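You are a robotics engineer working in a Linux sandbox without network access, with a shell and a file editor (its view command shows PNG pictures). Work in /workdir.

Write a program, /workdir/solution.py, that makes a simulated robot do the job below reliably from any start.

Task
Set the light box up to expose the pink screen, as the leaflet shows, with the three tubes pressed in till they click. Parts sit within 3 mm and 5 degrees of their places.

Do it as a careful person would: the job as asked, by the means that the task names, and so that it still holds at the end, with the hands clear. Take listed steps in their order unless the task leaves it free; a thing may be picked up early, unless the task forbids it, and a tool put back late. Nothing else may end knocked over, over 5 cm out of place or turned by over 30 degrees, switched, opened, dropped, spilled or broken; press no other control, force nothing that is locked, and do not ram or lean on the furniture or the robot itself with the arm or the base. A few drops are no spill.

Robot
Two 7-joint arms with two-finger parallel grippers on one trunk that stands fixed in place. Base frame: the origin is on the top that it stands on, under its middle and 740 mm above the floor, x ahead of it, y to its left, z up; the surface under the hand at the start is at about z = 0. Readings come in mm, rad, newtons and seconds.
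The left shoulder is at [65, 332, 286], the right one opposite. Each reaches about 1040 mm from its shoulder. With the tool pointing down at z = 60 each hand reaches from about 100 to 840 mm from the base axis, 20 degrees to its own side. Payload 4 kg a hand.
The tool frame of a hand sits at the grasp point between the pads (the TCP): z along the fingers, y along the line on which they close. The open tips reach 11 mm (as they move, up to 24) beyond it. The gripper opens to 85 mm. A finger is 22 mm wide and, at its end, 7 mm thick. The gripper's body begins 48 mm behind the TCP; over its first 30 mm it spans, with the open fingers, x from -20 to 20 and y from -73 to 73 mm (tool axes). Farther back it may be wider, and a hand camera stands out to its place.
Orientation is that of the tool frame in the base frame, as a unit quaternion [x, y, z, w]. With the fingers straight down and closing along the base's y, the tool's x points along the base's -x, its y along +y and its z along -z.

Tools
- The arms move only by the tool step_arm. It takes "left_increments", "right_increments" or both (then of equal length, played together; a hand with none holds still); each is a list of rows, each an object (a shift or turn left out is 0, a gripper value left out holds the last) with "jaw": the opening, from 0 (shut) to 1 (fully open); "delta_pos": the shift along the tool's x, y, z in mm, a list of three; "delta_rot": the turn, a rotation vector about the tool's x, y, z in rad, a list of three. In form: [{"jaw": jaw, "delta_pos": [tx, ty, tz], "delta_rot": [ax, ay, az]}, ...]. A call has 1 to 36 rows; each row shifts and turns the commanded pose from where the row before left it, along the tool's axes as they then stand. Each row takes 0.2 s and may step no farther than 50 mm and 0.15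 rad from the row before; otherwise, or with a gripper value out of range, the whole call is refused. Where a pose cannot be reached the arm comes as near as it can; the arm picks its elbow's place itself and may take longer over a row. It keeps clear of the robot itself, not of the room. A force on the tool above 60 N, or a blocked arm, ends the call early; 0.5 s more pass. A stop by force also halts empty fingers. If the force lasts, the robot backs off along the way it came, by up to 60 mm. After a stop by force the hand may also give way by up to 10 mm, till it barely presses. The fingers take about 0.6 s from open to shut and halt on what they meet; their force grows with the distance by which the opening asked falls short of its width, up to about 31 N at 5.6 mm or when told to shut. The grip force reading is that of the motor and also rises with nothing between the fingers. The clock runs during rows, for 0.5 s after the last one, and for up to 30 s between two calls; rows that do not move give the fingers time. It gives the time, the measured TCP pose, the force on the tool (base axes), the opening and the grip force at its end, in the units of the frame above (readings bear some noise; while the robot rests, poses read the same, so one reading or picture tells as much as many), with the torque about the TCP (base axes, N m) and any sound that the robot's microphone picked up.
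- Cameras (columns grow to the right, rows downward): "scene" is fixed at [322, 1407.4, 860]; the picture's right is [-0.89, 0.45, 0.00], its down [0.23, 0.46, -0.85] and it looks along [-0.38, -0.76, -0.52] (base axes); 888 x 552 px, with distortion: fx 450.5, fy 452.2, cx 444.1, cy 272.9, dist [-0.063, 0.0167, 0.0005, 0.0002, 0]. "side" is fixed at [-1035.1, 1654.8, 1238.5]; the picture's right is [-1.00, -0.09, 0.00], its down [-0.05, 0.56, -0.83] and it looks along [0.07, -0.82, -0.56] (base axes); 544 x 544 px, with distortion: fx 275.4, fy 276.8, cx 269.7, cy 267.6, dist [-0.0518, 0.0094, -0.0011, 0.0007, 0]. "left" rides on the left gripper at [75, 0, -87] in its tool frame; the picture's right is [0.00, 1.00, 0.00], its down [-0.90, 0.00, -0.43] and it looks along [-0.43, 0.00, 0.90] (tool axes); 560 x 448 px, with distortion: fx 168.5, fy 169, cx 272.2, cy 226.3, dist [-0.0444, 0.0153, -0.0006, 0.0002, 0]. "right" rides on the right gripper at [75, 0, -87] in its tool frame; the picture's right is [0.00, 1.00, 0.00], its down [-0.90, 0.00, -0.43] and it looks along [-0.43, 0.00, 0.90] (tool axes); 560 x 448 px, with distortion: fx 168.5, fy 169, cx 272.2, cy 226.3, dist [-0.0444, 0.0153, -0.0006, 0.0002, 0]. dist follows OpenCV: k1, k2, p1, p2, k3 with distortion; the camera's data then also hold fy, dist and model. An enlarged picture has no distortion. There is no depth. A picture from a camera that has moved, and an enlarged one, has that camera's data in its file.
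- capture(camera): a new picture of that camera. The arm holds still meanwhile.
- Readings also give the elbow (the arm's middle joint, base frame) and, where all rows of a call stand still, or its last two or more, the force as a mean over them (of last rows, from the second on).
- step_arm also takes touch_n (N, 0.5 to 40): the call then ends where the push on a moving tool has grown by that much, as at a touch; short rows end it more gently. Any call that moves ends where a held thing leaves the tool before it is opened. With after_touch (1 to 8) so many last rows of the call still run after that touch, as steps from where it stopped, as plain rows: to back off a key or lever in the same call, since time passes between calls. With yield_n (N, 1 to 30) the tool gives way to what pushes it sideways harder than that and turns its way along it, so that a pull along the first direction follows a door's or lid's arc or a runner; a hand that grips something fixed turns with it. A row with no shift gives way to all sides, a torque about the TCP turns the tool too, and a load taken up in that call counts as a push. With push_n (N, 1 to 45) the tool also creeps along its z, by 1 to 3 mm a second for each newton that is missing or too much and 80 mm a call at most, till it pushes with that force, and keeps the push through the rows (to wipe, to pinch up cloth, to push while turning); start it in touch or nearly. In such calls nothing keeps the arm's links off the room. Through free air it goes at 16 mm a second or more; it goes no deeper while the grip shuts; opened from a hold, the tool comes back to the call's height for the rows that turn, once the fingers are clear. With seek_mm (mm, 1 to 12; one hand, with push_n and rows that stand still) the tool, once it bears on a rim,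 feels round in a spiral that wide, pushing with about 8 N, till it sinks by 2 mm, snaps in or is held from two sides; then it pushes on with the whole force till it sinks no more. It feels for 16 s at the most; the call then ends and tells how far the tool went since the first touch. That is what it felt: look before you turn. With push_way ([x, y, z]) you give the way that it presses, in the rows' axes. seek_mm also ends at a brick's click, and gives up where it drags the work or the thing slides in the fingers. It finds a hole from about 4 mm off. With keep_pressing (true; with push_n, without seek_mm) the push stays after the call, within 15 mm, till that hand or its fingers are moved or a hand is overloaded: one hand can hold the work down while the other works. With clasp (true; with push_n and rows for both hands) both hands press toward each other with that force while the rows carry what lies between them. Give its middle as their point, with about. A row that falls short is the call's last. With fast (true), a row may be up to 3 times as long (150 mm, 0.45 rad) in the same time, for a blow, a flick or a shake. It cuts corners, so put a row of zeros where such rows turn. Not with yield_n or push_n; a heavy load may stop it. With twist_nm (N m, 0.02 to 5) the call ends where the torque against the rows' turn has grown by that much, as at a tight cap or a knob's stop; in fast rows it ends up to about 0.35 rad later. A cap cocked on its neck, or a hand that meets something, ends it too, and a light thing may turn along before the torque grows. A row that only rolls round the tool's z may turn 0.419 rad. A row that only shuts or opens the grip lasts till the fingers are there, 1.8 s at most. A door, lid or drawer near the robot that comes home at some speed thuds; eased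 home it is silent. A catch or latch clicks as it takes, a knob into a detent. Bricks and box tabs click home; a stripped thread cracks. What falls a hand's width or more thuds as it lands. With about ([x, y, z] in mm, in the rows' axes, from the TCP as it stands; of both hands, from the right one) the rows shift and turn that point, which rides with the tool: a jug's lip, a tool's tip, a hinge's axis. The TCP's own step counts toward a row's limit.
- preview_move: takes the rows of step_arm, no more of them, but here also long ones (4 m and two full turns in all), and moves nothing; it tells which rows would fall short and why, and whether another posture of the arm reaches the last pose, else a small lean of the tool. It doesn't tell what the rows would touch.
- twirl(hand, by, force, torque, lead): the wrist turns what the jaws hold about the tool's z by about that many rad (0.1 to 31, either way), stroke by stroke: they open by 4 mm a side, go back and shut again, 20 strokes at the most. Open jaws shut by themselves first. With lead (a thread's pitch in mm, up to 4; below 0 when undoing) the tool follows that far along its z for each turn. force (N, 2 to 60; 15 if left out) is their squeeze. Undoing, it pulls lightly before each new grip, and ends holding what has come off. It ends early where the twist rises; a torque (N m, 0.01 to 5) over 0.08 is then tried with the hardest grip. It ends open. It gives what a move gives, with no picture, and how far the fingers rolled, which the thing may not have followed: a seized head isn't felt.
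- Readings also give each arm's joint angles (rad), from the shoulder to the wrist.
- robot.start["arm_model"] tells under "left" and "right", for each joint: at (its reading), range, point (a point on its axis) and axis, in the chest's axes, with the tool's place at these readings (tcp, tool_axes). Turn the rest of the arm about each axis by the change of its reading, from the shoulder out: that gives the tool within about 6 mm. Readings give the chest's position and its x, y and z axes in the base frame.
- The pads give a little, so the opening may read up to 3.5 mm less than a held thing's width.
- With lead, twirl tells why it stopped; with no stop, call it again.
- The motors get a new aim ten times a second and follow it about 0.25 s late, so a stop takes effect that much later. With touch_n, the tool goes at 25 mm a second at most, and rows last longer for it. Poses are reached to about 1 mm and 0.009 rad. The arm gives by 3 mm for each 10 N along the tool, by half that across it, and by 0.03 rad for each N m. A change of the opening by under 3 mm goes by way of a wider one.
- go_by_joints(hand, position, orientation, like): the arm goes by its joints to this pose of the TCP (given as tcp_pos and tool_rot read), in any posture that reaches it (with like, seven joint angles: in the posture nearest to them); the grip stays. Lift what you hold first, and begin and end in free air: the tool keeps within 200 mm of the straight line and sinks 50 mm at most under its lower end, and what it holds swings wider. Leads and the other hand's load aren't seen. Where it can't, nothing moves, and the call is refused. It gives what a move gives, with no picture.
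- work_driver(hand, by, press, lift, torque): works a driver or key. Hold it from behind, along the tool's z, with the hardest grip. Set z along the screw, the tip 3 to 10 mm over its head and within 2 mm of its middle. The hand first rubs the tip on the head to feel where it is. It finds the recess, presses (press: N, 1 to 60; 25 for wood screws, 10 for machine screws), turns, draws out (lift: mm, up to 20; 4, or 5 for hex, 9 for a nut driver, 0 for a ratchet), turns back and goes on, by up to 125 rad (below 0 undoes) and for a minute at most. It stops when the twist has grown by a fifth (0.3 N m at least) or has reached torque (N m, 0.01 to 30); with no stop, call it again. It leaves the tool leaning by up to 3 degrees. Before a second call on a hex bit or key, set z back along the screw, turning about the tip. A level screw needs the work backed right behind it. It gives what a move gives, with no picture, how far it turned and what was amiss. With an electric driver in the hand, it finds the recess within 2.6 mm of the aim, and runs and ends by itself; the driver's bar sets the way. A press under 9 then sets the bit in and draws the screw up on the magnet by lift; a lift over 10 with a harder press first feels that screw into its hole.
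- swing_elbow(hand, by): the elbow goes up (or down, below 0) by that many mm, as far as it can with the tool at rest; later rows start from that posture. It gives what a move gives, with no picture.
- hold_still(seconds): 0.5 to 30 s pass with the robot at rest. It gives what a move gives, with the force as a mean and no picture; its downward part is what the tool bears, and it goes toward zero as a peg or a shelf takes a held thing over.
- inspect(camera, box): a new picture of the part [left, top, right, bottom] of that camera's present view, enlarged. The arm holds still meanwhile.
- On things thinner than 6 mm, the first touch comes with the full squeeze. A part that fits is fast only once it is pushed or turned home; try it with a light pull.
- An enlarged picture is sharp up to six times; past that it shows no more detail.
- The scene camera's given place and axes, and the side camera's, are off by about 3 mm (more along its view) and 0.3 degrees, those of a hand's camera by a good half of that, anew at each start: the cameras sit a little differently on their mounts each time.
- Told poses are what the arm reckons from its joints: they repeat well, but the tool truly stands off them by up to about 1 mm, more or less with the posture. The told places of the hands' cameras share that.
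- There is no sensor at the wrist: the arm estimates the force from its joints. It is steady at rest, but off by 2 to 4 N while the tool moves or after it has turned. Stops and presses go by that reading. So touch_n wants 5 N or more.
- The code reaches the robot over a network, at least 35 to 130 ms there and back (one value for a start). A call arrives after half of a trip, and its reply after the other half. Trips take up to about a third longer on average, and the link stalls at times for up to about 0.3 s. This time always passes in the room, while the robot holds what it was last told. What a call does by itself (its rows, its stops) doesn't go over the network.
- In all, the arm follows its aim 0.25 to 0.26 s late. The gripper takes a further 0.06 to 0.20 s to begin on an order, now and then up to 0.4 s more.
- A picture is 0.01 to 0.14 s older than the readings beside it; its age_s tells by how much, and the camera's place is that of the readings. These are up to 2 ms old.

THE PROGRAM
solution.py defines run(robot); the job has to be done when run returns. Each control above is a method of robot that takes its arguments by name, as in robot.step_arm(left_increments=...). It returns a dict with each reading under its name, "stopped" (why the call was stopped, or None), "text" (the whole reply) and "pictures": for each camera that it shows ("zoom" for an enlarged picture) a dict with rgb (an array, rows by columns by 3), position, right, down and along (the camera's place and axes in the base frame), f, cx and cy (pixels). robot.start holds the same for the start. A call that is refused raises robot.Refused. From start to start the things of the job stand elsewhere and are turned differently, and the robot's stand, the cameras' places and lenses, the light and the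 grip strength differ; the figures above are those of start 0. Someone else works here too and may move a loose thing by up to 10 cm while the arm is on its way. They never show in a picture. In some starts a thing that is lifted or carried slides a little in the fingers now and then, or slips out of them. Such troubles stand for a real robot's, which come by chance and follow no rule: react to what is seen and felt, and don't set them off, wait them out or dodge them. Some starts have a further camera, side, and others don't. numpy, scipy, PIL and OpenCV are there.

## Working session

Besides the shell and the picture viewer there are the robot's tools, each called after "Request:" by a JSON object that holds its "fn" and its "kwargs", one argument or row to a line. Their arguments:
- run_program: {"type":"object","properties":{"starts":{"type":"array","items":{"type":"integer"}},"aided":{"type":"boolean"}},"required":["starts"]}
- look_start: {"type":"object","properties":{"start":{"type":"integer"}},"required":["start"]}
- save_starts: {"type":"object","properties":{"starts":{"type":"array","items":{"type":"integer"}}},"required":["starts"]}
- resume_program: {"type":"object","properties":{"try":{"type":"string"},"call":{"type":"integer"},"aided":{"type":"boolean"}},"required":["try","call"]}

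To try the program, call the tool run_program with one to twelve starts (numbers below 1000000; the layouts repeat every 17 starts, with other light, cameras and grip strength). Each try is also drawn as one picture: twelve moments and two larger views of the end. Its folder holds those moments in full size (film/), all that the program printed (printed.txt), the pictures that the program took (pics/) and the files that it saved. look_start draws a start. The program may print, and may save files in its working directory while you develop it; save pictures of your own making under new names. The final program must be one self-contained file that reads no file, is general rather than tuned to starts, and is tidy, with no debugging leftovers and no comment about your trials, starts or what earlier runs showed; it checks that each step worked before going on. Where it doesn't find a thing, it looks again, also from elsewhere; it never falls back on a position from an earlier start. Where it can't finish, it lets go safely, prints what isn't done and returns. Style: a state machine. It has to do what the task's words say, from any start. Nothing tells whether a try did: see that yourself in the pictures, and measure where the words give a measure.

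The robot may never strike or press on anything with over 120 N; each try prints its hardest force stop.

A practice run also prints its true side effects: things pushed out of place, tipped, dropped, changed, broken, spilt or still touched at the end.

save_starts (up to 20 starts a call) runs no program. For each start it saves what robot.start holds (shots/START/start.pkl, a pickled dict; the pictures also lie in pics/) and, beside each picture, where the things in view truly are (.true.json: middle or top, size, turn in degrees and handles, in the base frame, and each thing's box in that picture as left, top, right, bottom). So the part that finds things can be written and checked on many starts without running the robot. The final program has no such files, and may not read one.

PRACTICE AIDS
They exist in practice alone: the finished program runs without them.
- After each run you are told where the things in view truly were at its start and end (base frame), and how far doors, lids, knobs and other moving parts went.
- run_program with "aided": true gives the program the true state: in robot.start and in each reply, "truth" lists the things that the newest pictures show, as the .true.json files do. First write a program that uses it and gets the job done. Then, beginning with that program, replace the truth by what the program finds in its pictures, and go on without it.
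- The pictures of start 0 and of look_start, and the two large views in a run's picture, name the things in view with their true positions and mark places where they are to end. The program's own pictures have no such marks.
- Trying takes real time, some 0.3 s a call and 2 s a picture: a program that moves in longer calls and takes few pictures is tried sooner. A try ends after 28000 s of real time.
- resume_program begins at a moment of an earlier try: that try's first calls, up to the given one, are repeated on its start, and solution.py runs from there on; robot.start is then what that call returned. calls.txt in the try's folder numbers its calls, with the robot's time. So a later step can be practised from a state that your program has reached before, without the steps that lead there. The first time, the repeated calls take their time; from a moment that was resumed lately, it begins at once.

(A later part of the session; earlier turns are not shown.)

View /workdir/pics/ov_a.png

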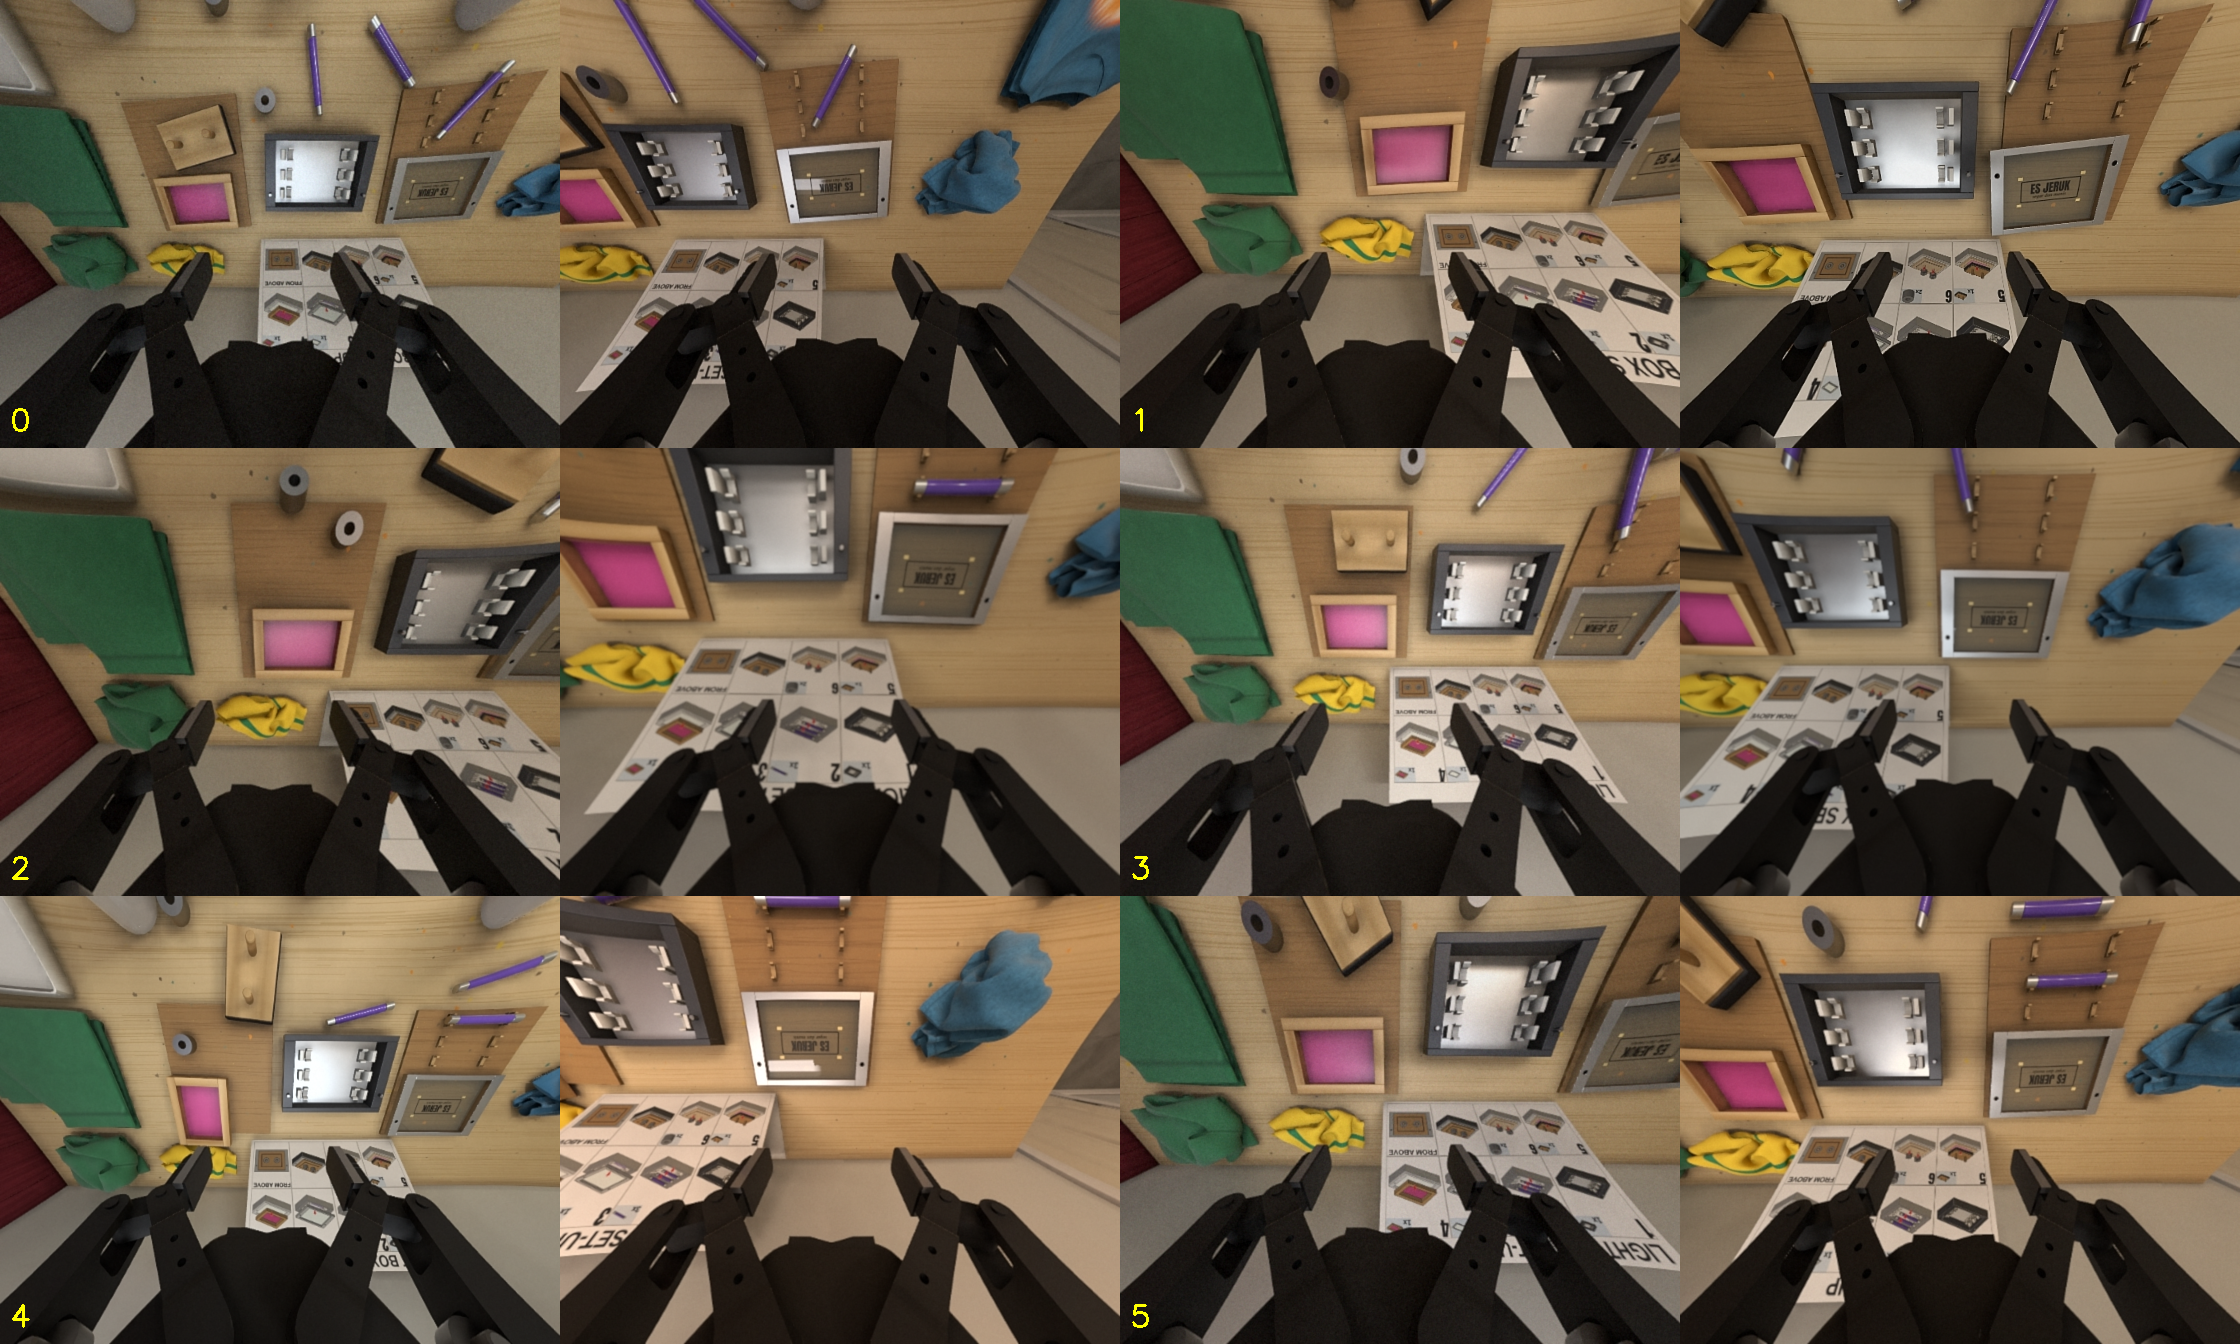

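View /workdir/pics/ov_b.png

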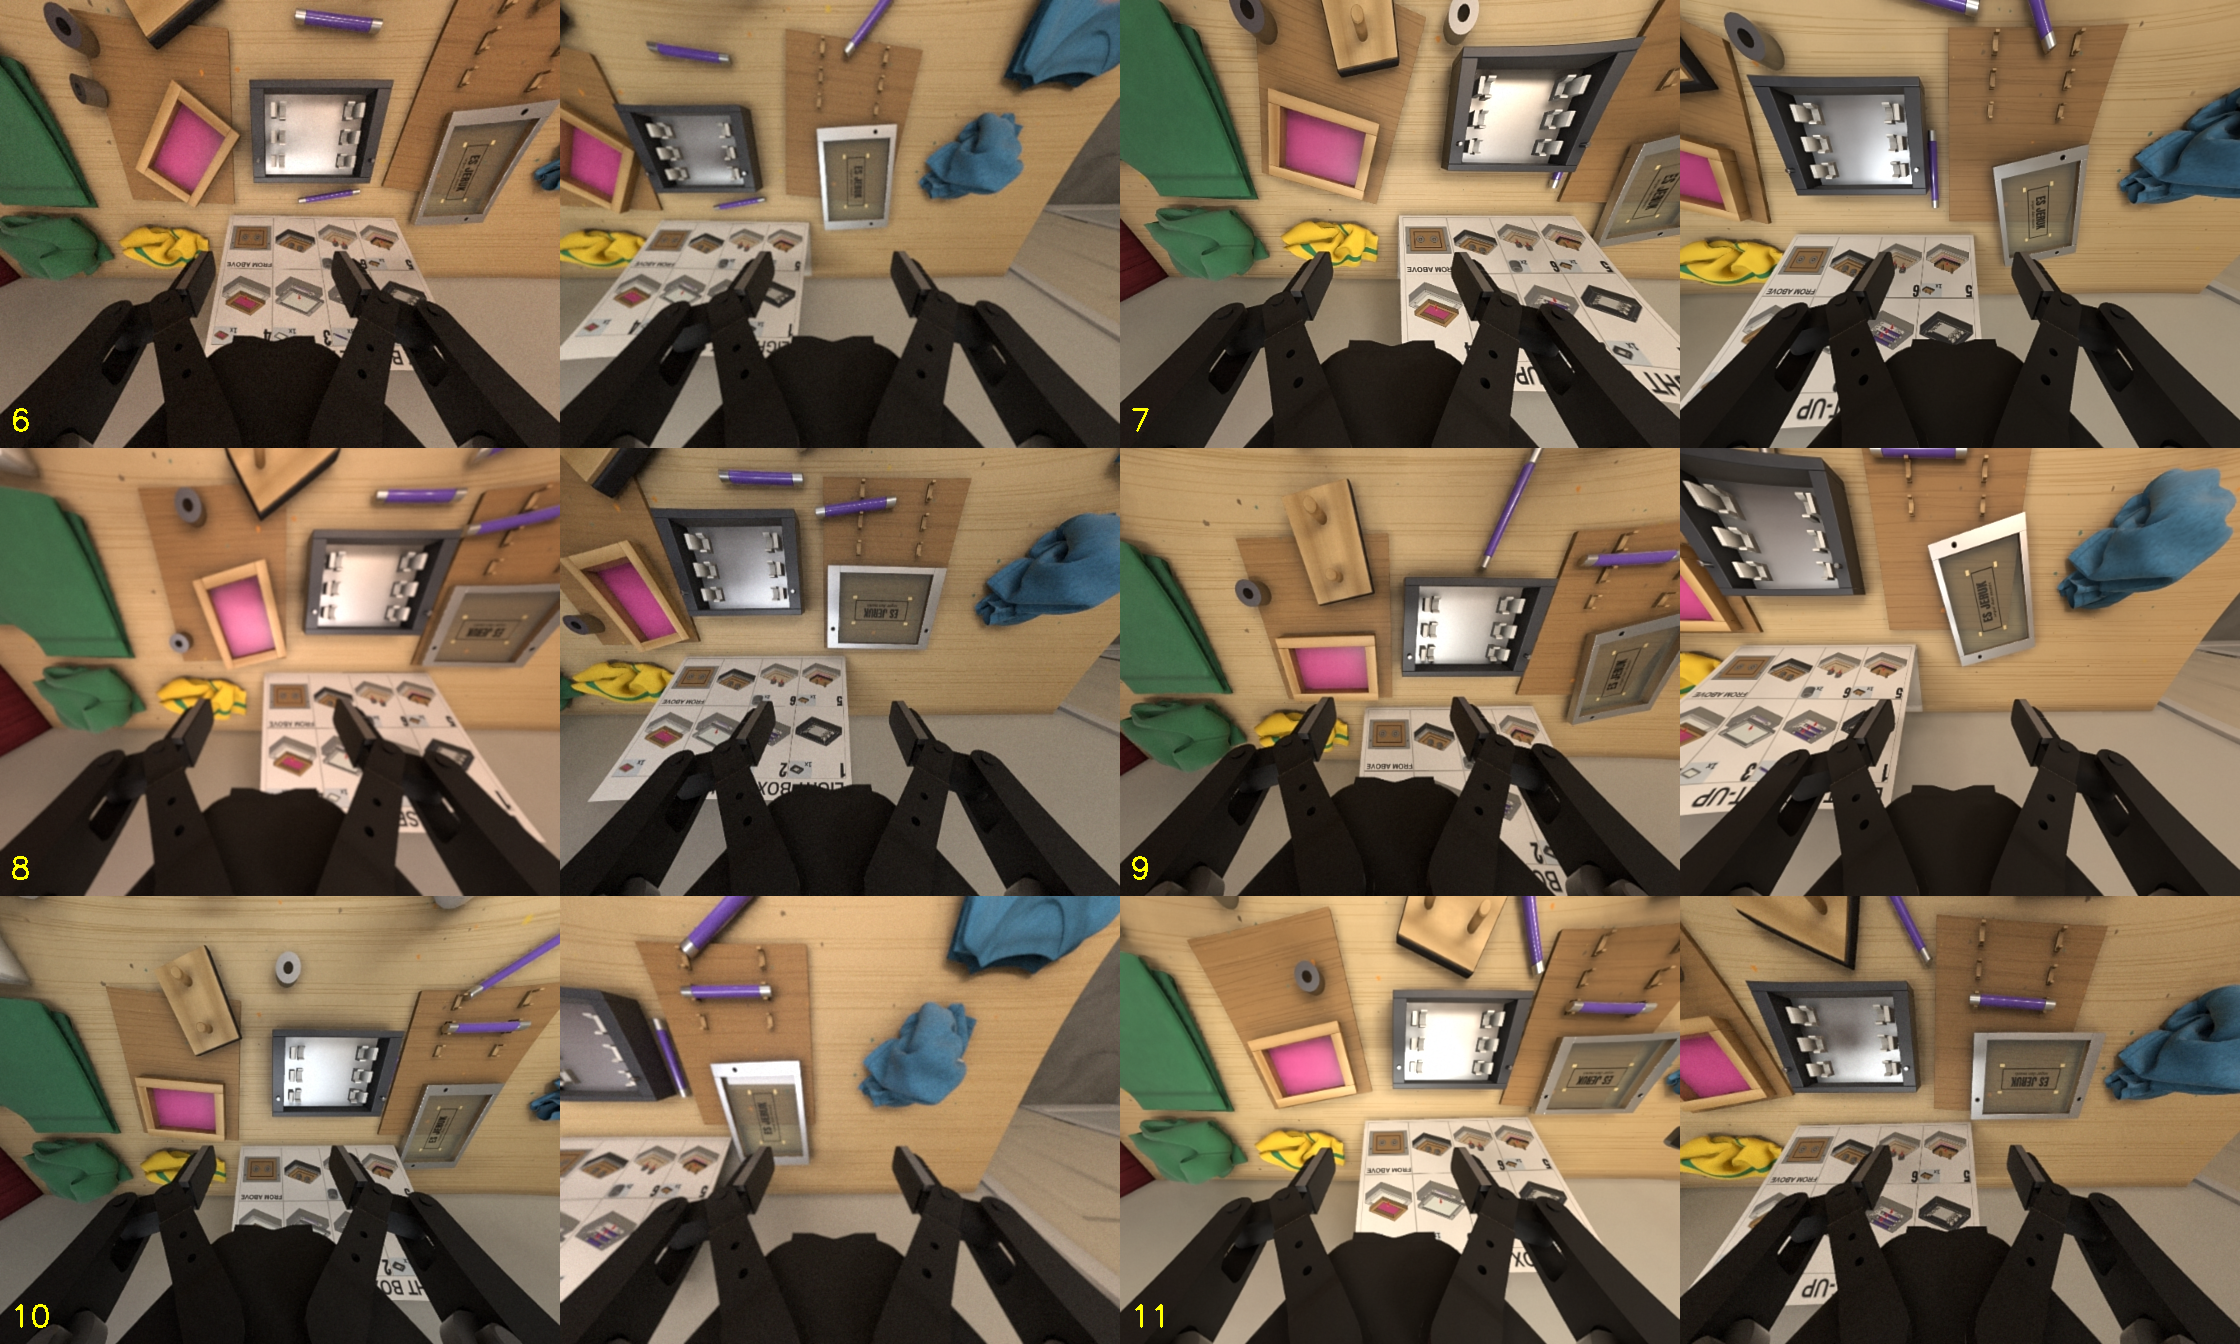

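View /workdir/pics/ov_c.png

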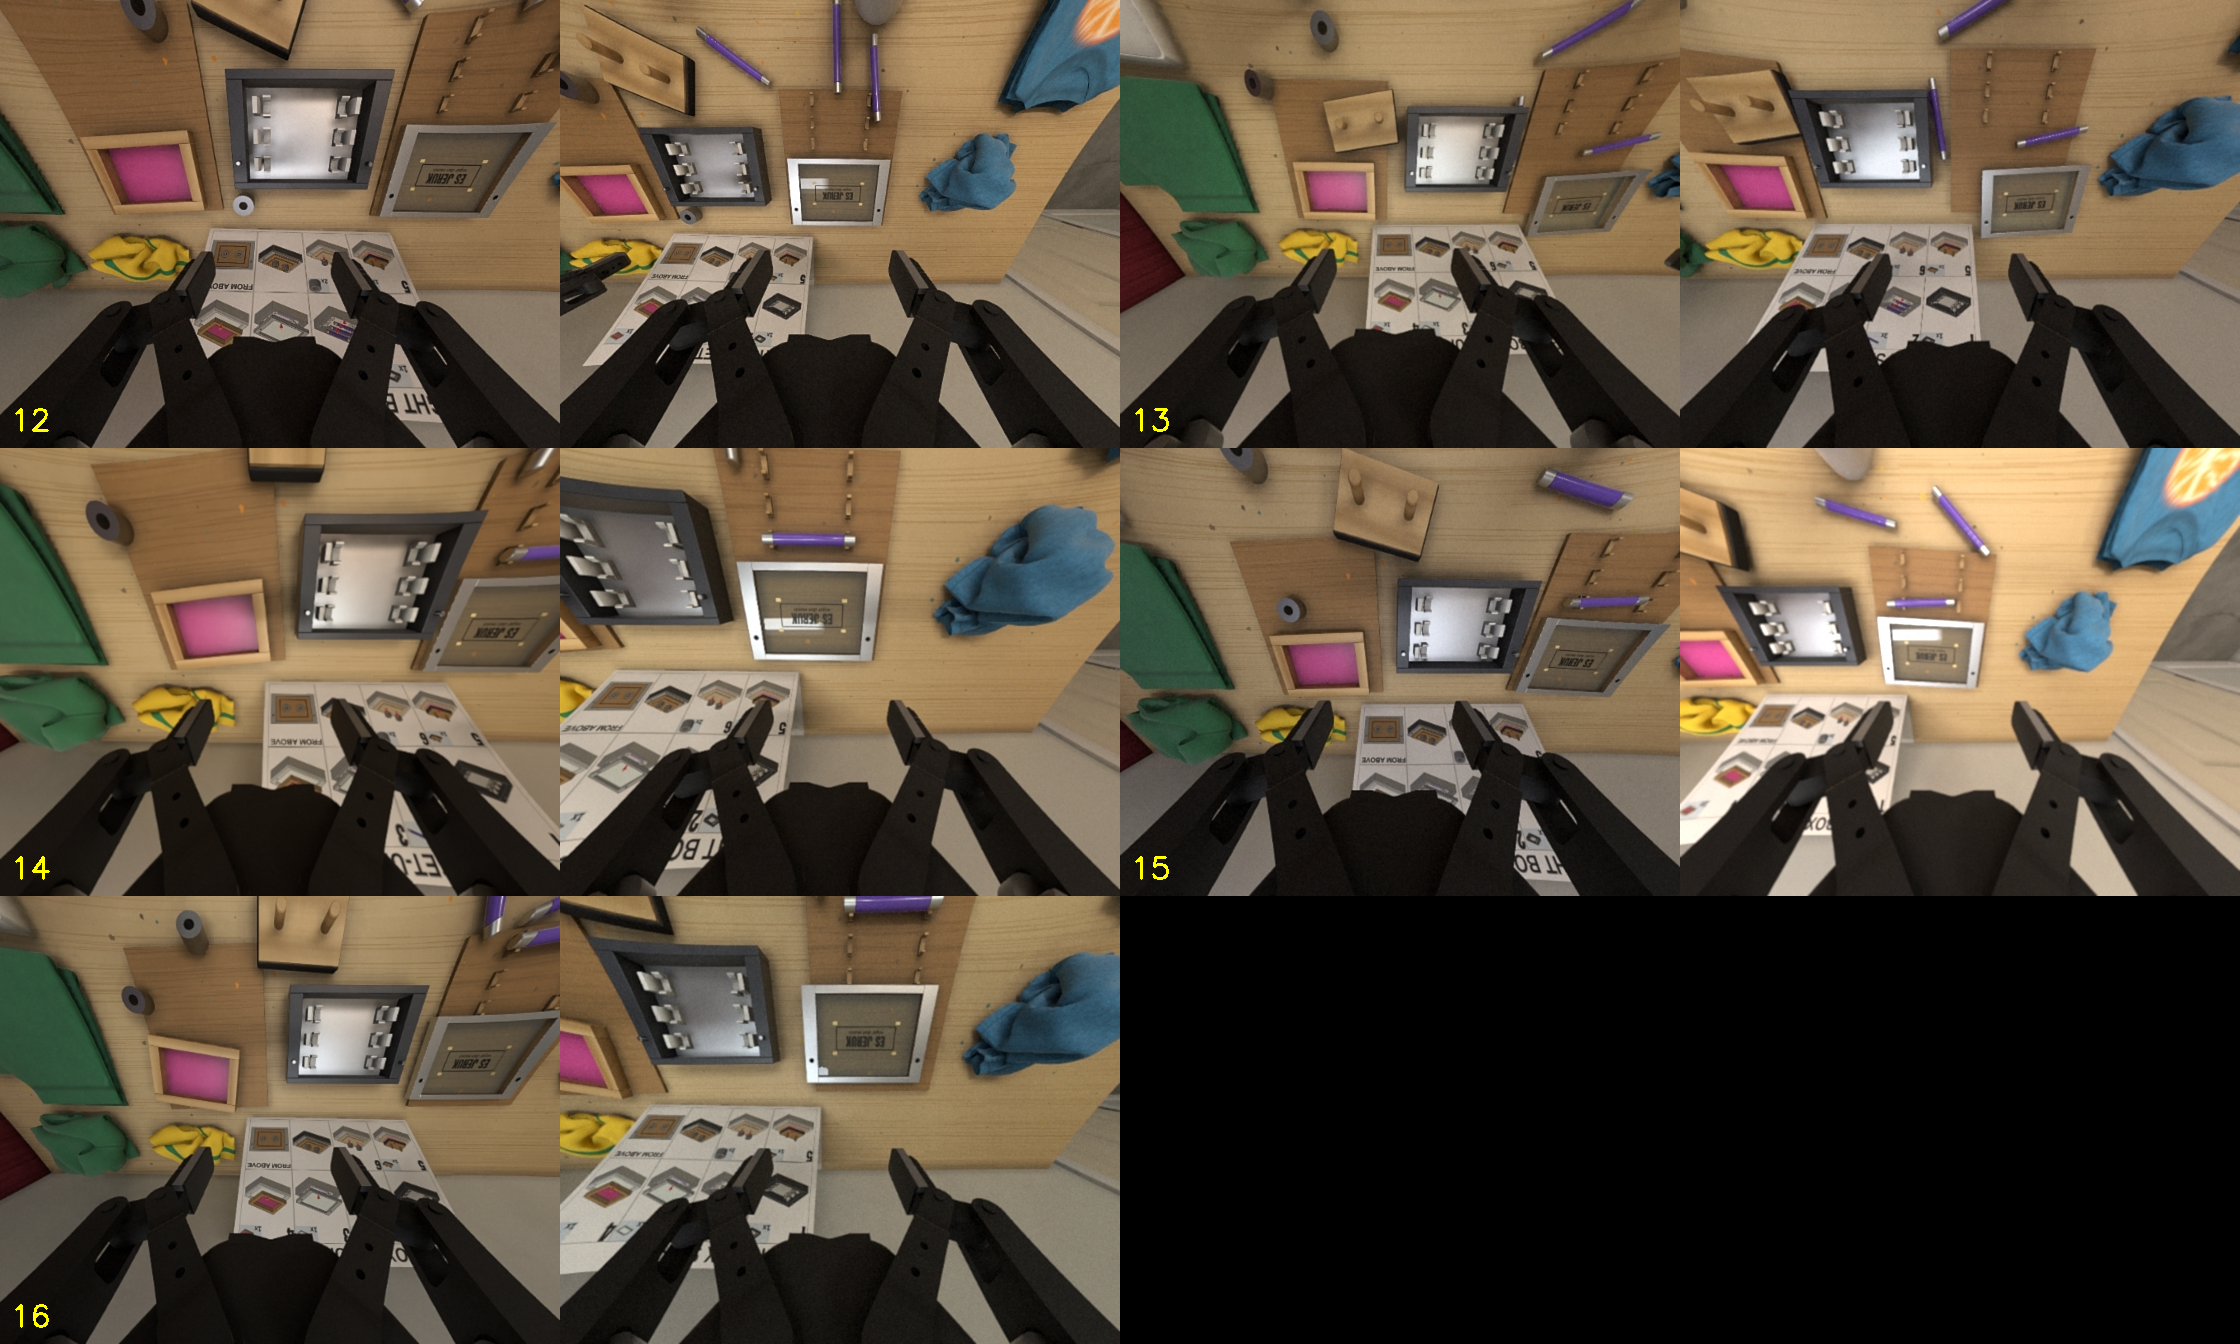

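```bash
mkdir -p /workdir/dev && cd /workdir && cat > dev/base.py <<'EOF'
import numpy as np, cv2, pickle
from scipy.spatial.transform import Rotation as Rot
def down(yaw_deg=0.0, pitch_deg=0.0):
    R=Rot.from_euler('z',yaw_deg,degrees=True)*Rot.from_euler('y',pitch_deg,degrees=True)*Rot.from_quat([0,1,0,0])
    return R.as_matrix()
class A:
    def __init__(s,robot):
        s.r=robot; s.last=robot.start; s.n=0
    def pose(s,h):
        return np.array(s.last[h+'_tcp_pos'],float),Rot.from_quat(s.last[h+'_tool_rot']).as_matrix()
    def rows(s,p0,R0,p1,R1,step=45,ang=0.14,jaw=None):
        rv=Rot.from_matrix(R0.T@R1).as_rotvec()
        n=max(1,int(np.ceil(max(np.linalg.norm(p1-p0)/step,np.linalg.norm(rv)/ang))))
        out=[];R=R0
        for i in range(n):
            row={'delta_pos':(R.T@(p1-p0)/n).tolist(),'delta_rot':(rv/n).tolist()}
            if jaw is not None: row['jaw']=jaw
            out.append(row);R=R@Rot.from_rotvec(rv/n).as_matrix()
        return out
    def go(s,h,p,R,jaw=None,step=45,**kw):
        p0,R0=s.pose(h)
        rows=s.rows(p0,R0,np.array(p,float),R,step=step,jaw=jaw)
        for i in range(0,len(rows),36):
            s.last=s.r.step_arm(**{h+'_increments':rows[i:i+36]},**kw)
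        p0,R0=s.pose(h)
        print('go',h,np.round(p,1),'->',p0,'stopped',s.last['stopped'],list(s.last.get('pictures',{})))
        return s.last
    def save(s,name,pic):
        pickle.dump(pic,open(name+'.pkl','wb'))
        cv2.imwrite(name+'.png',pic['rgb'][:,:,::-1])
    def cap(s,h,name):
        r=s.r.capture(camera=h); s.save(name,r['pictures'][h]); return r
    def zoom(s,h,box,name):
        r=s.r.inspect(camera=h,box=[int(b) for b in box]); s.save(name,r['pictures']['zoom']); return r
def project(pic,P):
    P=np.atleast_2d(P)-pic['position']
    x=P@pic['right'];y=P@pic['down'];z=P@pic['along']
    x=x/z;y=y/z
    d=pic.get('dist')
    if d is not None:
        r2=x*x+y*y;k=1+d[0]*r2+d[1]*r2*r2+d[4]*r2**3
        x,y=x*k+2*d[2]*x*y+d[3]*(r2+2*x*x),y*k+d[2]*(r2+2*y*y)+2*d[3]*x*y
    return np.c_[pic['cx']+pic['f']*x,pic['cy']+pic.get('fy',pic['f'])*y]
EOF
cat dev/base.py > solution.py; cat >> solution.py <<'EOF'
def run(robot):
    a=A(robot)
    print(robot.start.get('truth'))
    a.go('left',[380,480,320],down(0))
    r=a.go('right',[430,140,250],down(0,-35),jaw=1)
    print(r['text']); print(list(r))
    r=a.go('right',[430,140,250],down(180-179,-75),jaw=1)
    r=a.cap('right','leaf0'); print(r['text'])
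    pic=r['pictures']['right']
    for i,y in enumerate([300,195,90,-15]):
        for j,(x,z) in enumerate([(620,190),(575,65)]):
            c=project(pic,[x,y,z])[0]
            r=a.zoom('right',[c[0]-45,c[1]-45,c[0]+45,c[1]+45],f'leaf_{j}{i}')
    print(r['text'], {k:(v if k!='rgb' else v.shape) for k,v in r['pictures']['zoom'].items()})
EOF
```

```text
(no output)
```

Request:
{"fn": "run_program", "kwargs": {
  "starts": [0],
  "aided": true
}}

```text
start 0: the program ran to its end; ended at 5 s after 12 calls; force stops 0; side effects: none; picture: runs/002_start0/film.png
truly, at the start (base frame, mm): framed film glass middle [398.0, 382.0, 17.0], turned -86.0 degrees; coated screen middle [435.0, -227.0, 21.0], turned -87.0 degrees; pressure pad middle [286.0, -204.0, 43.0], turned 104.0 degrees; ring weight middle [61.0, -139.0, 14.0], turned 61.0 degrees; ring weight middle [215.0, -54.0, 14.0], turned -136.0 degrees; lamp tube middle [167.0, 48.0, 8.0], turned -167.0 degrees; lamp tube middle [135.0, 196.0, 8.0], turned 49.0 degrees; lamp tube middle [219.0, 374.0, 17.0], turned 148.0 degrees; tube board middle [334.0, 378.0, 12.0], turned -86.0 degrees; light box middle [361.0, 65.0, 33.0], turned -90.0 degrees; pad board middle [360.0, -232.0, 5.0], turned -87.0 degrees; light box leaflet middle [644.0, 140.0, 133.0], turned -89.0 degrees; blue t-shirt middle [380.0, 682.0, 36.0], its own corners (two of the hem, then the upper outer ends) [[301.0, 683.0, 2.0], [373.0, 693.0, 2.0], [427.0, 590.0, 1.0], [325.0, 765.0, 1.0]], the middle of its top edge [463.0, 669.0, 5.0], 19% lying open
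truly, at the end (base frame, mm): framed film glass middle [398.0, 382.0, 17.0], turned -86.0 degrees; coated screen middle [435.0, -227.0, 21.0], turned -87.0 degrees; pressure pad middle [286.0, -204.0, 43.0], turned 104.0 degrees; ring weight middle [61.0, -139.0, 14.0], turned 61.0 degrees; ring weight middle [215.0, -54.0, 14.0], turned -136.0 degrees; lamp tube middle [167.0, 48.0, 8.0], turned -167.0 degrees; lamp tube middle [135.0, 196.0, 8.0], turned 49.0 degrees; lamp tube middle [219.0, 374.0, 17.0], turned 148.0 degrees; light box middle [361.0, 65.0, 33.0], turned -90.0 degrees; light box leaflet middle [644.0, 140.0, 133.0], turned -89.0 degrees; tube board middle [334.0, 378.0, 12.0], turned -86.0 degrees; blue t-shirt middle [380.0, 682.0, 36.0], its own corners (two of the hem, then the upper outer ends) [[301.0, 683.0, 2.0], [373.0, 693.0, 2.0], [427.0, 590.0, 1.0], [325.0, 765.0, 1.0]], the middle of its top edge [463.0, 669.0, 5.0], 19% lying open
 'size': [260.0, 310.0, 23.0], 'yaw': -86.0, 'tilt': 0, 'foot_top_z': [0.0, 23.0]}, {'name': 'light box', 'centre': [361.0, 65.0, 33.0], 'size': [240.0, 170.0, 65.0], 'yaw': -90.0, 'tilt': 0, 'foot_top_z': [0.0, 65.0]}, {'name': 'pad board', 'centre': [360.0, -232.0, 5.0], 'size': [250.0, 310.0, 9.0], 'yaw': -87.0, 'tilt': 0, 'foot_top_z': [0.0, 9.0]}, {'name': 'light box leaflet', 'centre': [644.0, 140.0, 133.0], 'size': [420.0, 193.0, 265.0], 'yaw': -89.0, 'tilt': 0, 'foot_top_z': [0.0, 265.0]}, {'name': 'blue t-shirt', 'centre': [380.0, 682.0, 36.0], 'corners': [[284.0, 700.0, 11.0], [432.0, 577.0, 5.0], [471.0, 654.0, 13.0], [319.0, 785.0, 6.0]], 'top_z': 125.0, 'own_corners': [[301.0, 683.0, 2.0], [373.0, 693.0, 2.0], [427.0, 590.0, 1.0], [325.0, 765.0, 1.0]], 'lies_open': 0.19, 'neck': [463.0, 669.0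, 5.0]}]
go left [380 480 320] -> [380.2 479.5 320.1] stopped None []
go right [430 140 250] -> [430.4 139.8 250.2] stopped None []
t: 2.8
left_tcp_pos: [379.9, 479.9, 320.2]
left_tool_rot: [0.0, 1.0, 0.001, 0.0]
left_contact_force: [1.3, 0.3, 1.2]
left_wrist_torque: [-0.08, 0.12, 0.01]
left_width: 85.0
left_grip_force: 0.1
left_joint angles: [0.693, 0.295, 1.47, 1.724, -0.297, 1.393, -2.314]
left_elbow: [166.0, 257.0, 687.1]
right_tcp_pos: [430.4, 139.8, 250.2]
right_tool_rot: [0.0, 0.954, 0.001, 0.3]
right_contact_force: [0.5, 0.7, 0.7]
right_wrist_torque: [-0.14, 0.07, 0.27]
right_width: 85.0
right_grip_force: 0.1
right_joint angles: [1.279, 0.564, 0.168, 1.463, 0.583, 0.937, 1.682]
right_elbow: [130.1, -114.9, 641.0]
right joints allow a turn about the tool's z of: [4.712, -1.571]
chest position: [0.0, -0.0, 285.9]
chest axes: [[1.0, 0.0, 0.0], [0.0, 1.0, 0.0], [0.0, 0.0, 1.0]]
['stopped', 'text', 't', 'left_tcp_pos', 'left_tool_rot', 'left_contact_force', 'left_wrist_torque', 'left_width', 'left_grip_force', 'left_joint angles', 'left_elbow', 'right_tcp_pos', 'right_tool_rot', 'right_contact_force', 'right_wrist_torque', 'right_width', 'right_grip_force', 'right_joint angles', 'right_elbow', "right joints allow a turn about the tool's z of", 'chest position', 'chest axes', 'truth', 'pictures']
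go right [430 140 250] -> [429.5 139.7 250. ] stopped None []
taken
4.75 times; it has an f, cx and cy of its own {'position': array([326.5, 138.4, 199.5]), 'right': array([-0.0154,  0.9999, -0.0052]), 'down': array([-0.1823,  0.0023,  0.9832]), 'along': array([0.9831, 0.0161, 0.1822]), 'f': 800.9, 'cx': 857.5, 'cy': 875.9, 'age_s': 0.029, 'rgb': (445, 560, 3)}
```

```bash
cd /workdir/runs/002_start0; ls -R . | head -60; cat calls.txt; python3 -c "
import cv2,numpy as np
im=np.vstack([np.hstack([cv2.resize(cv2.imread(f'leaf_{j}{i}.png'),(560,445)) for i in range(4)]) for j in range(2)])
cv2.imwrite('/workdir/pics/leaf.png',im)"
```

```text
.:
calls.txt
film
film.png
leaf0.pkl
leaf0.png
leaf_00.pkl
leaf_00.png
leaf_01.pkl
leaf_01.png
leaf_02.pkl
leaf_02.png
leaf_03.pkl
leaf_03.png
leaf_10.pkl
leaf_10.png
leaf_11.pkl
leaf_11.png
leaf_12.pkl
leaf_12.png
leaf_13.pkl
leaf_13.png
pics
printed.txt
solution.py

./film:
00_0s.png
01_0s.png
02_0s.png
03_5s.png
04_5s.png
05_5s.png
06_5s.png
07_5s.png
08_5s.png
09_5s.png
10_5s.png
11_5s.png

./pics:
000_left.json
000_left.png
000_right.json
000_right.png
000_scene.json
000_scene.png
000_side.json
000_side.png
004_right.json
004_right.png
005_zoom.json
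005_zoom.png
006_zoom.json
006_zoom.png
007_zoom.json
007_zoom.png
008_zoom.json
008_zoom.png
009_zoom.json
1 1.2 s step_arm
2 2.8 s step_arm
3 4.4 s step_arm
4 4.5 s capture
5 4.6 s inspect
6 4.7 s inspect
7 4.8 s inspect
8 4.9 s inspect
9 5.0 s inspect
10 5.1 s inspect
11 5.2 s inspect
12 5.2 s inspect
```

View /workdir/runs/002_start0/leaf0.png

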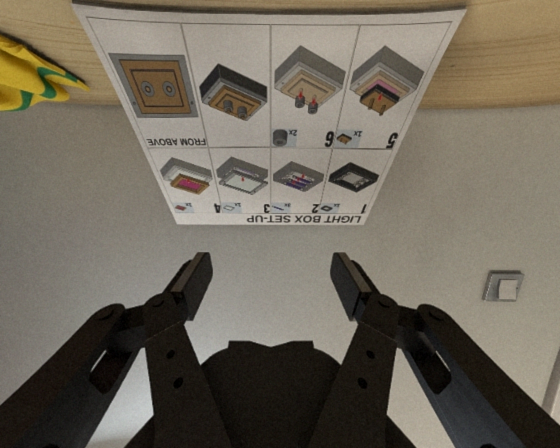

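View /workdir/runs/002_start0/film.png

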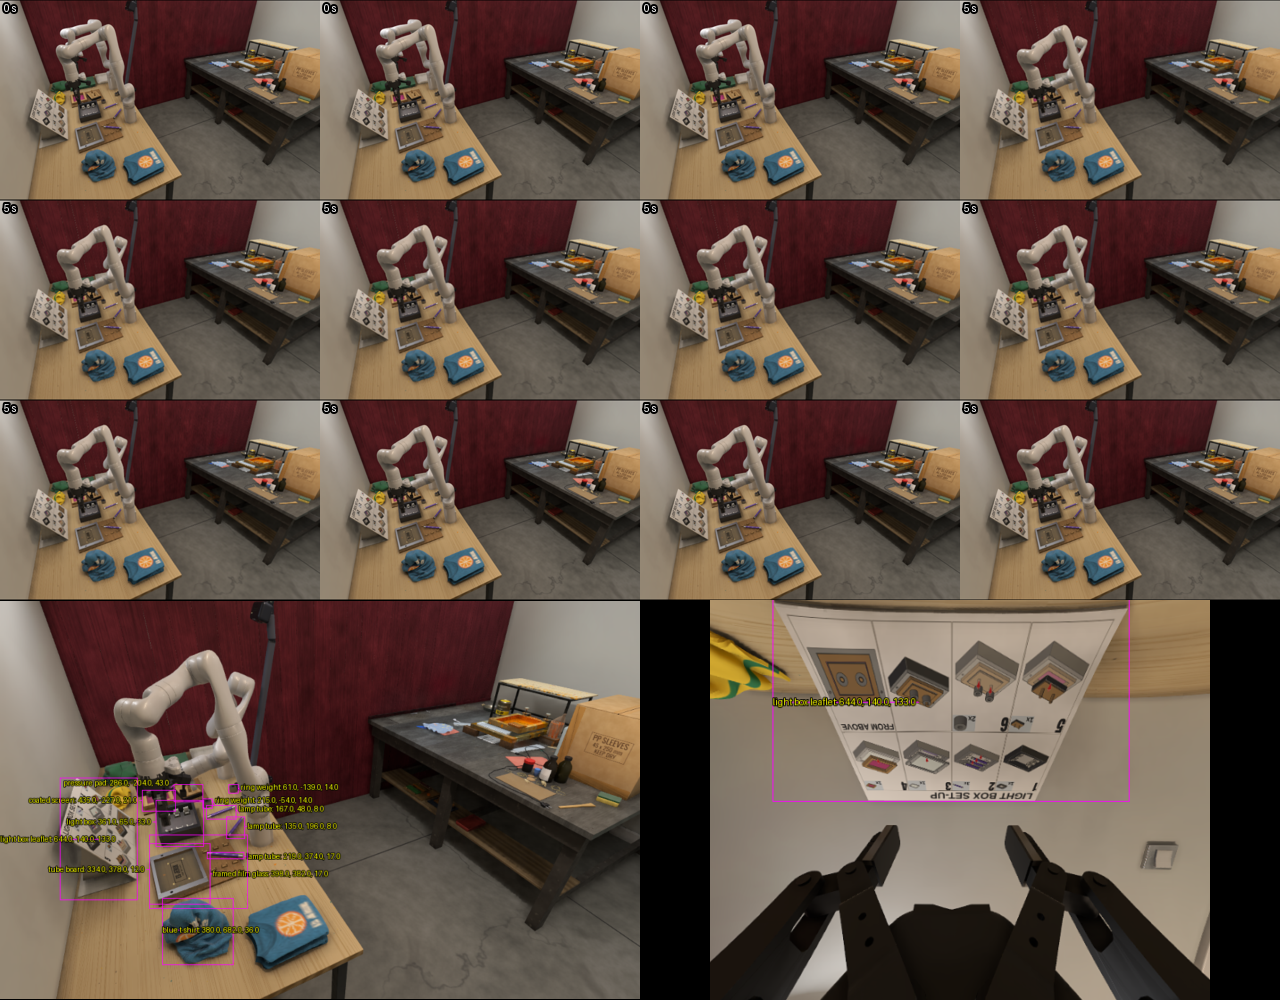

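```bash
cd /workdir; cat dev/base.py > solution.py; cat >> solution.py <<'EOF'
def zoomat(a,h,pic,P,half,name):
    c=project(pic,P)[0]
    return a.zoom(h,[max(0,c[0]-half*1.25),max(0,c[1]-half),min(560,c[0]+half*1.25),min(448,c[1]+half)],name)
def run(robot):
    a=A(robot)
    a.go('left',[380,520,320],down(0))
    r=a.go('right',[545,140,310],down(0,-65),jaw=1)
    r=a.cap('right','leaf0')
    pic=r['pictures']['right']
    for i,y in enumerate([290,190,90,-10]):
        for j,(x,z) in enumerate([(650,175),(580,65)]):
            zoomat(a,'right',pic,[x,y,z],48,f'leaf_{j}{i}')
    # box
    r=a.go('right',[400,65,140],down(0,0),jaw=1)
    r=a.cap('right','box0'); pic=r['pictures']['right']
    zoomat(a,'right',pic,[361,65,40],110,'box_all')
    zoomat(a,'right',pic,[361,125,30],50,'box_clipL')
    zoomat(a,'right',pic,[361,5,30],50,'box_clipR')
    zoomat(a,'right',pic,[400,170,65],40,'box_pinL')
    zoomat(a,'right',pic,[400,-40,65],40,'box_pinR')
    r=a.go('right',[361,20,110],down(90,0),jaw=1)
    r=a.cap('right','box1'); pic=r['pictures']['right']
    zoomat(a,'right',pic,[361,125,30],50,'box_clipL2')
    zoomat(a,'right',pic,[400,170,65],38,'box_pinL2')
    r=a.go('right',[330,65,150],down(0,0),jaw=1)
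    r=a.go('right',[420,-227,150],down(0,0),jaw=1)
    r=a.cap('right','scr0'); pic=r['pictures']['right']
    zoomat(a,'right',pic,[435,-227,30],80,'scr_z')
    zoomat(a,'right',pic,[286,-204,40],90,'pad_z')
    r=a.go('right',[230,-150,130],down(0,0),jaw=1)
    r=a.cap('right','pad0'); pic=r['pictures']['right']
    zoomat(a,'right',pic,[286,-204,40],80,'pad_z2')
    zoomat(a,'right',pic,[215,-54,14],40,'ring_z')
    r=a.go('right',[330,-250,300],down(0,0),jaw=1)
    r=a.go('left',[400,382,140],down(0,0),jaw=1)
    r=a.cap('left','gl0'); pic=r['pictures']['left']
    zoomat(a,'left',pic,[398,382,20],100,'gl_z')
    zoomat(a,'left',pic,[430,490,20],40,'gl_h1')
    zoomat(a,'left',pic,[430,275,20],40,'gl_h2')
    r=a.go('left',[260,382,100],down(0,0),jaw=1)
    r=a.cap('left','tube0'); pic=r['pictures']['left']
    zoomat(a,'left',pic,[219,374,17],90,'tube_z')
    zoomat(a,'left',pic,[330,382,17],60,'gl_side')
EOF
```

```text
(no output)
```

Request:
{"fn": "run_program", "kwargs": {
  "starts": [0]
}}

```text
start 0: the program ran to its end; ended at 29 s after 41 calls; force stops 0; side effects: none; picture: runs/003_start0/film.png
truly, at the start (base frame, mm): framed film glass middle [398.0, 382.0, 17.0], turned -86.0 degrees; coated screen middle [435.0, -227.0, 21.0], turned -87.0 degrees; pressure pad middle [286.0, -204.0, 43.0], turned 104.0 degrees; ring weight middle [61.0, -139.0, 14.0], turned 61.0 degrees; ring weight middle [215.0, -54.0, 14.0], turned -136.0 degrees; lamp tube middle [167.0, 48.0, 8.0], turned -167.0 degrees; lamp tube middle [135.0, 196.0, 8.0], turned 49.0 degrees; lamp tube middle [219.0, 374.0, 17.0], turned 148.0 degrees; tube board middle [334.0, 378.0, 12.0], turned -86.0 degrees; light box middle [361.0, 65.0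, 33.0], turned -90.0 degrees; pad board middle [360.0, -232.0, 5.0], turned -87.0 degrees; light box leaflet middle [644.0, 140.0, 133.0], turned -89.0 degrees; blue t-shirt middle [380.0, 682.0, 36.0], its own corners (two of the hem, then the upper outer ends) [[301.0, 683.0, 2.0], [373.0, 693.0, 2.0], [427.0, 590.0, 1.0], [325.0, 765.0, 1.0]], the middle of its top edge [463.0, 669.0, 5.0], 19% lying open
truly, at the end (base frame, mm): framed film glass middle [398.0, 382.0, 17.0], turned -86.0 degrees; coated screen middle [435.0, -227.0, 21.0], turned -87.0 degrees; pressure pad middle [286.0, -204.0, 43.0], turned 104.0 degrees; ring weight middle [61.0, -139.0, 14.0], turned 61.0 degrees; ring weight middle [215.0, -54.0, 14.0], turned -136.0 degrees; lamp tube middle [167.0, 48.0, 8.0], turned -167.0 degrees; lamp tube middle [135.0, 196.0, 8.0], turned 49.0 degrees; lamp tube middle [219.0, 374.0, 17.0], turned 148.0 degrees; tube board middle [334.0, 378.0, 12.0], turned -86.0 degrees; pad board middle [360.0, -232.0, 5.0], turned -87.0 degrees; blue t-shirt middle [380.0, 682.0, 36.0], its own corners (two of the hem, then the upper outer ends) [[301.0, 683.0, 2.0], [373.0, 693.0, 2.0], [427.0, 590.0, 1.0], [325.0, 765.0, 1.0]], the middle of its top edge [463.0, 669.0, 5.0], 19% lying open; light box middle [361.0, 65.0, 33.0], turned -90.0 degrees; yellow towel middle [618.0, -311.0, 26.0], its own corners [[628.0, -323.0, 3.0], [631.0, -421.0, 28.0], [616.0, -394.0, 52.0], [680.0, -198.0, 10.0]], 21% lying open; folded blue t-shirt middle [130.0, 795.0, 31.0], turned -89.0 degrees; light box leaflet middle [644.0, 140.0, 133.0], turned -89.0 degrees; folded blue t-shirt middle [140.0, 799.0, 10.0], turned -91.0 degrees
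go left [380 520 320] -> [380.6 520.3 320.4] stopped None []
go right [545 140 310] -> [545.8 139.8 310.3] stopped None []
go right [400  65 140] -> [400.1  65.9 139. ] stopped None []
go right [361  20 110] -> [361.2  19.4 110.2] stopped None []
go right [330  65 150] -> [330.4  65.5 149.1] stopped None []
go right [ 420 -227  150] -> [ 420.2 -226.4  149.8] stopped None []
go right [ 230 -150  130] -> [ 229.3 -150.1  131. ] stopped None []
go right [ 330 -250  300] -> [ 331.5 -250.8  298. ] stopped None []
go left [400 382 140] -> [399.6 382.  139.7] stopped None []
go left [260 382 100] -> [260.9 381.7 100.1] stopped None []
```

```bash
cd /workdir; cat > dev/mont.py <<'EOF'
import sys,cv2,numpy as np
out=sys.argv[1]; cols=int(sys.argv[2]); rot='-r' in sys.argv
fs=[f for f in sys.argv[3:] if f!='-r']
ims=[]
for f in fs:
    im=cv2.imread(f)
    if rot: im=im[::-1,::-1].copy()
    s=min(560/im.shape[1],448/im.shape[0]); im=cv2.resize(im,None,fx=s,fy=s,interpolation=cv2.INTER_AREA)
    c=np.zeros((448,560,3),np.uint8); c[:im.shape[0],:im.shape[1]]=im[:448,:560]
    cv2.putText(c,'/'.join(f.split('/')[-2:])[-40:],(4,14),0,0.45,(0,255,255),1); ims.append(c)
while len(ims)%cols: ims.append(ims[0]*0)
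cv2.imwrite(out,np.vstack([np.hstack(ims[i:i+cols]) for i in range(0,len(ims),cols)]))
EOF
cd runs/003_start0; python3 ../../dev/mont.py ../../pics/leaf.png 4 -r leaf_0?.png leaf_1?.png;  python3 ../../dev/mont.py ../../pics/box.png 3 box*.png; python3 ../../dev/mont.py ../../pics/parts.png 4 scr*.png pad*.png ring*.png gl*.png tube_z.png
```

```text
(no output)
```

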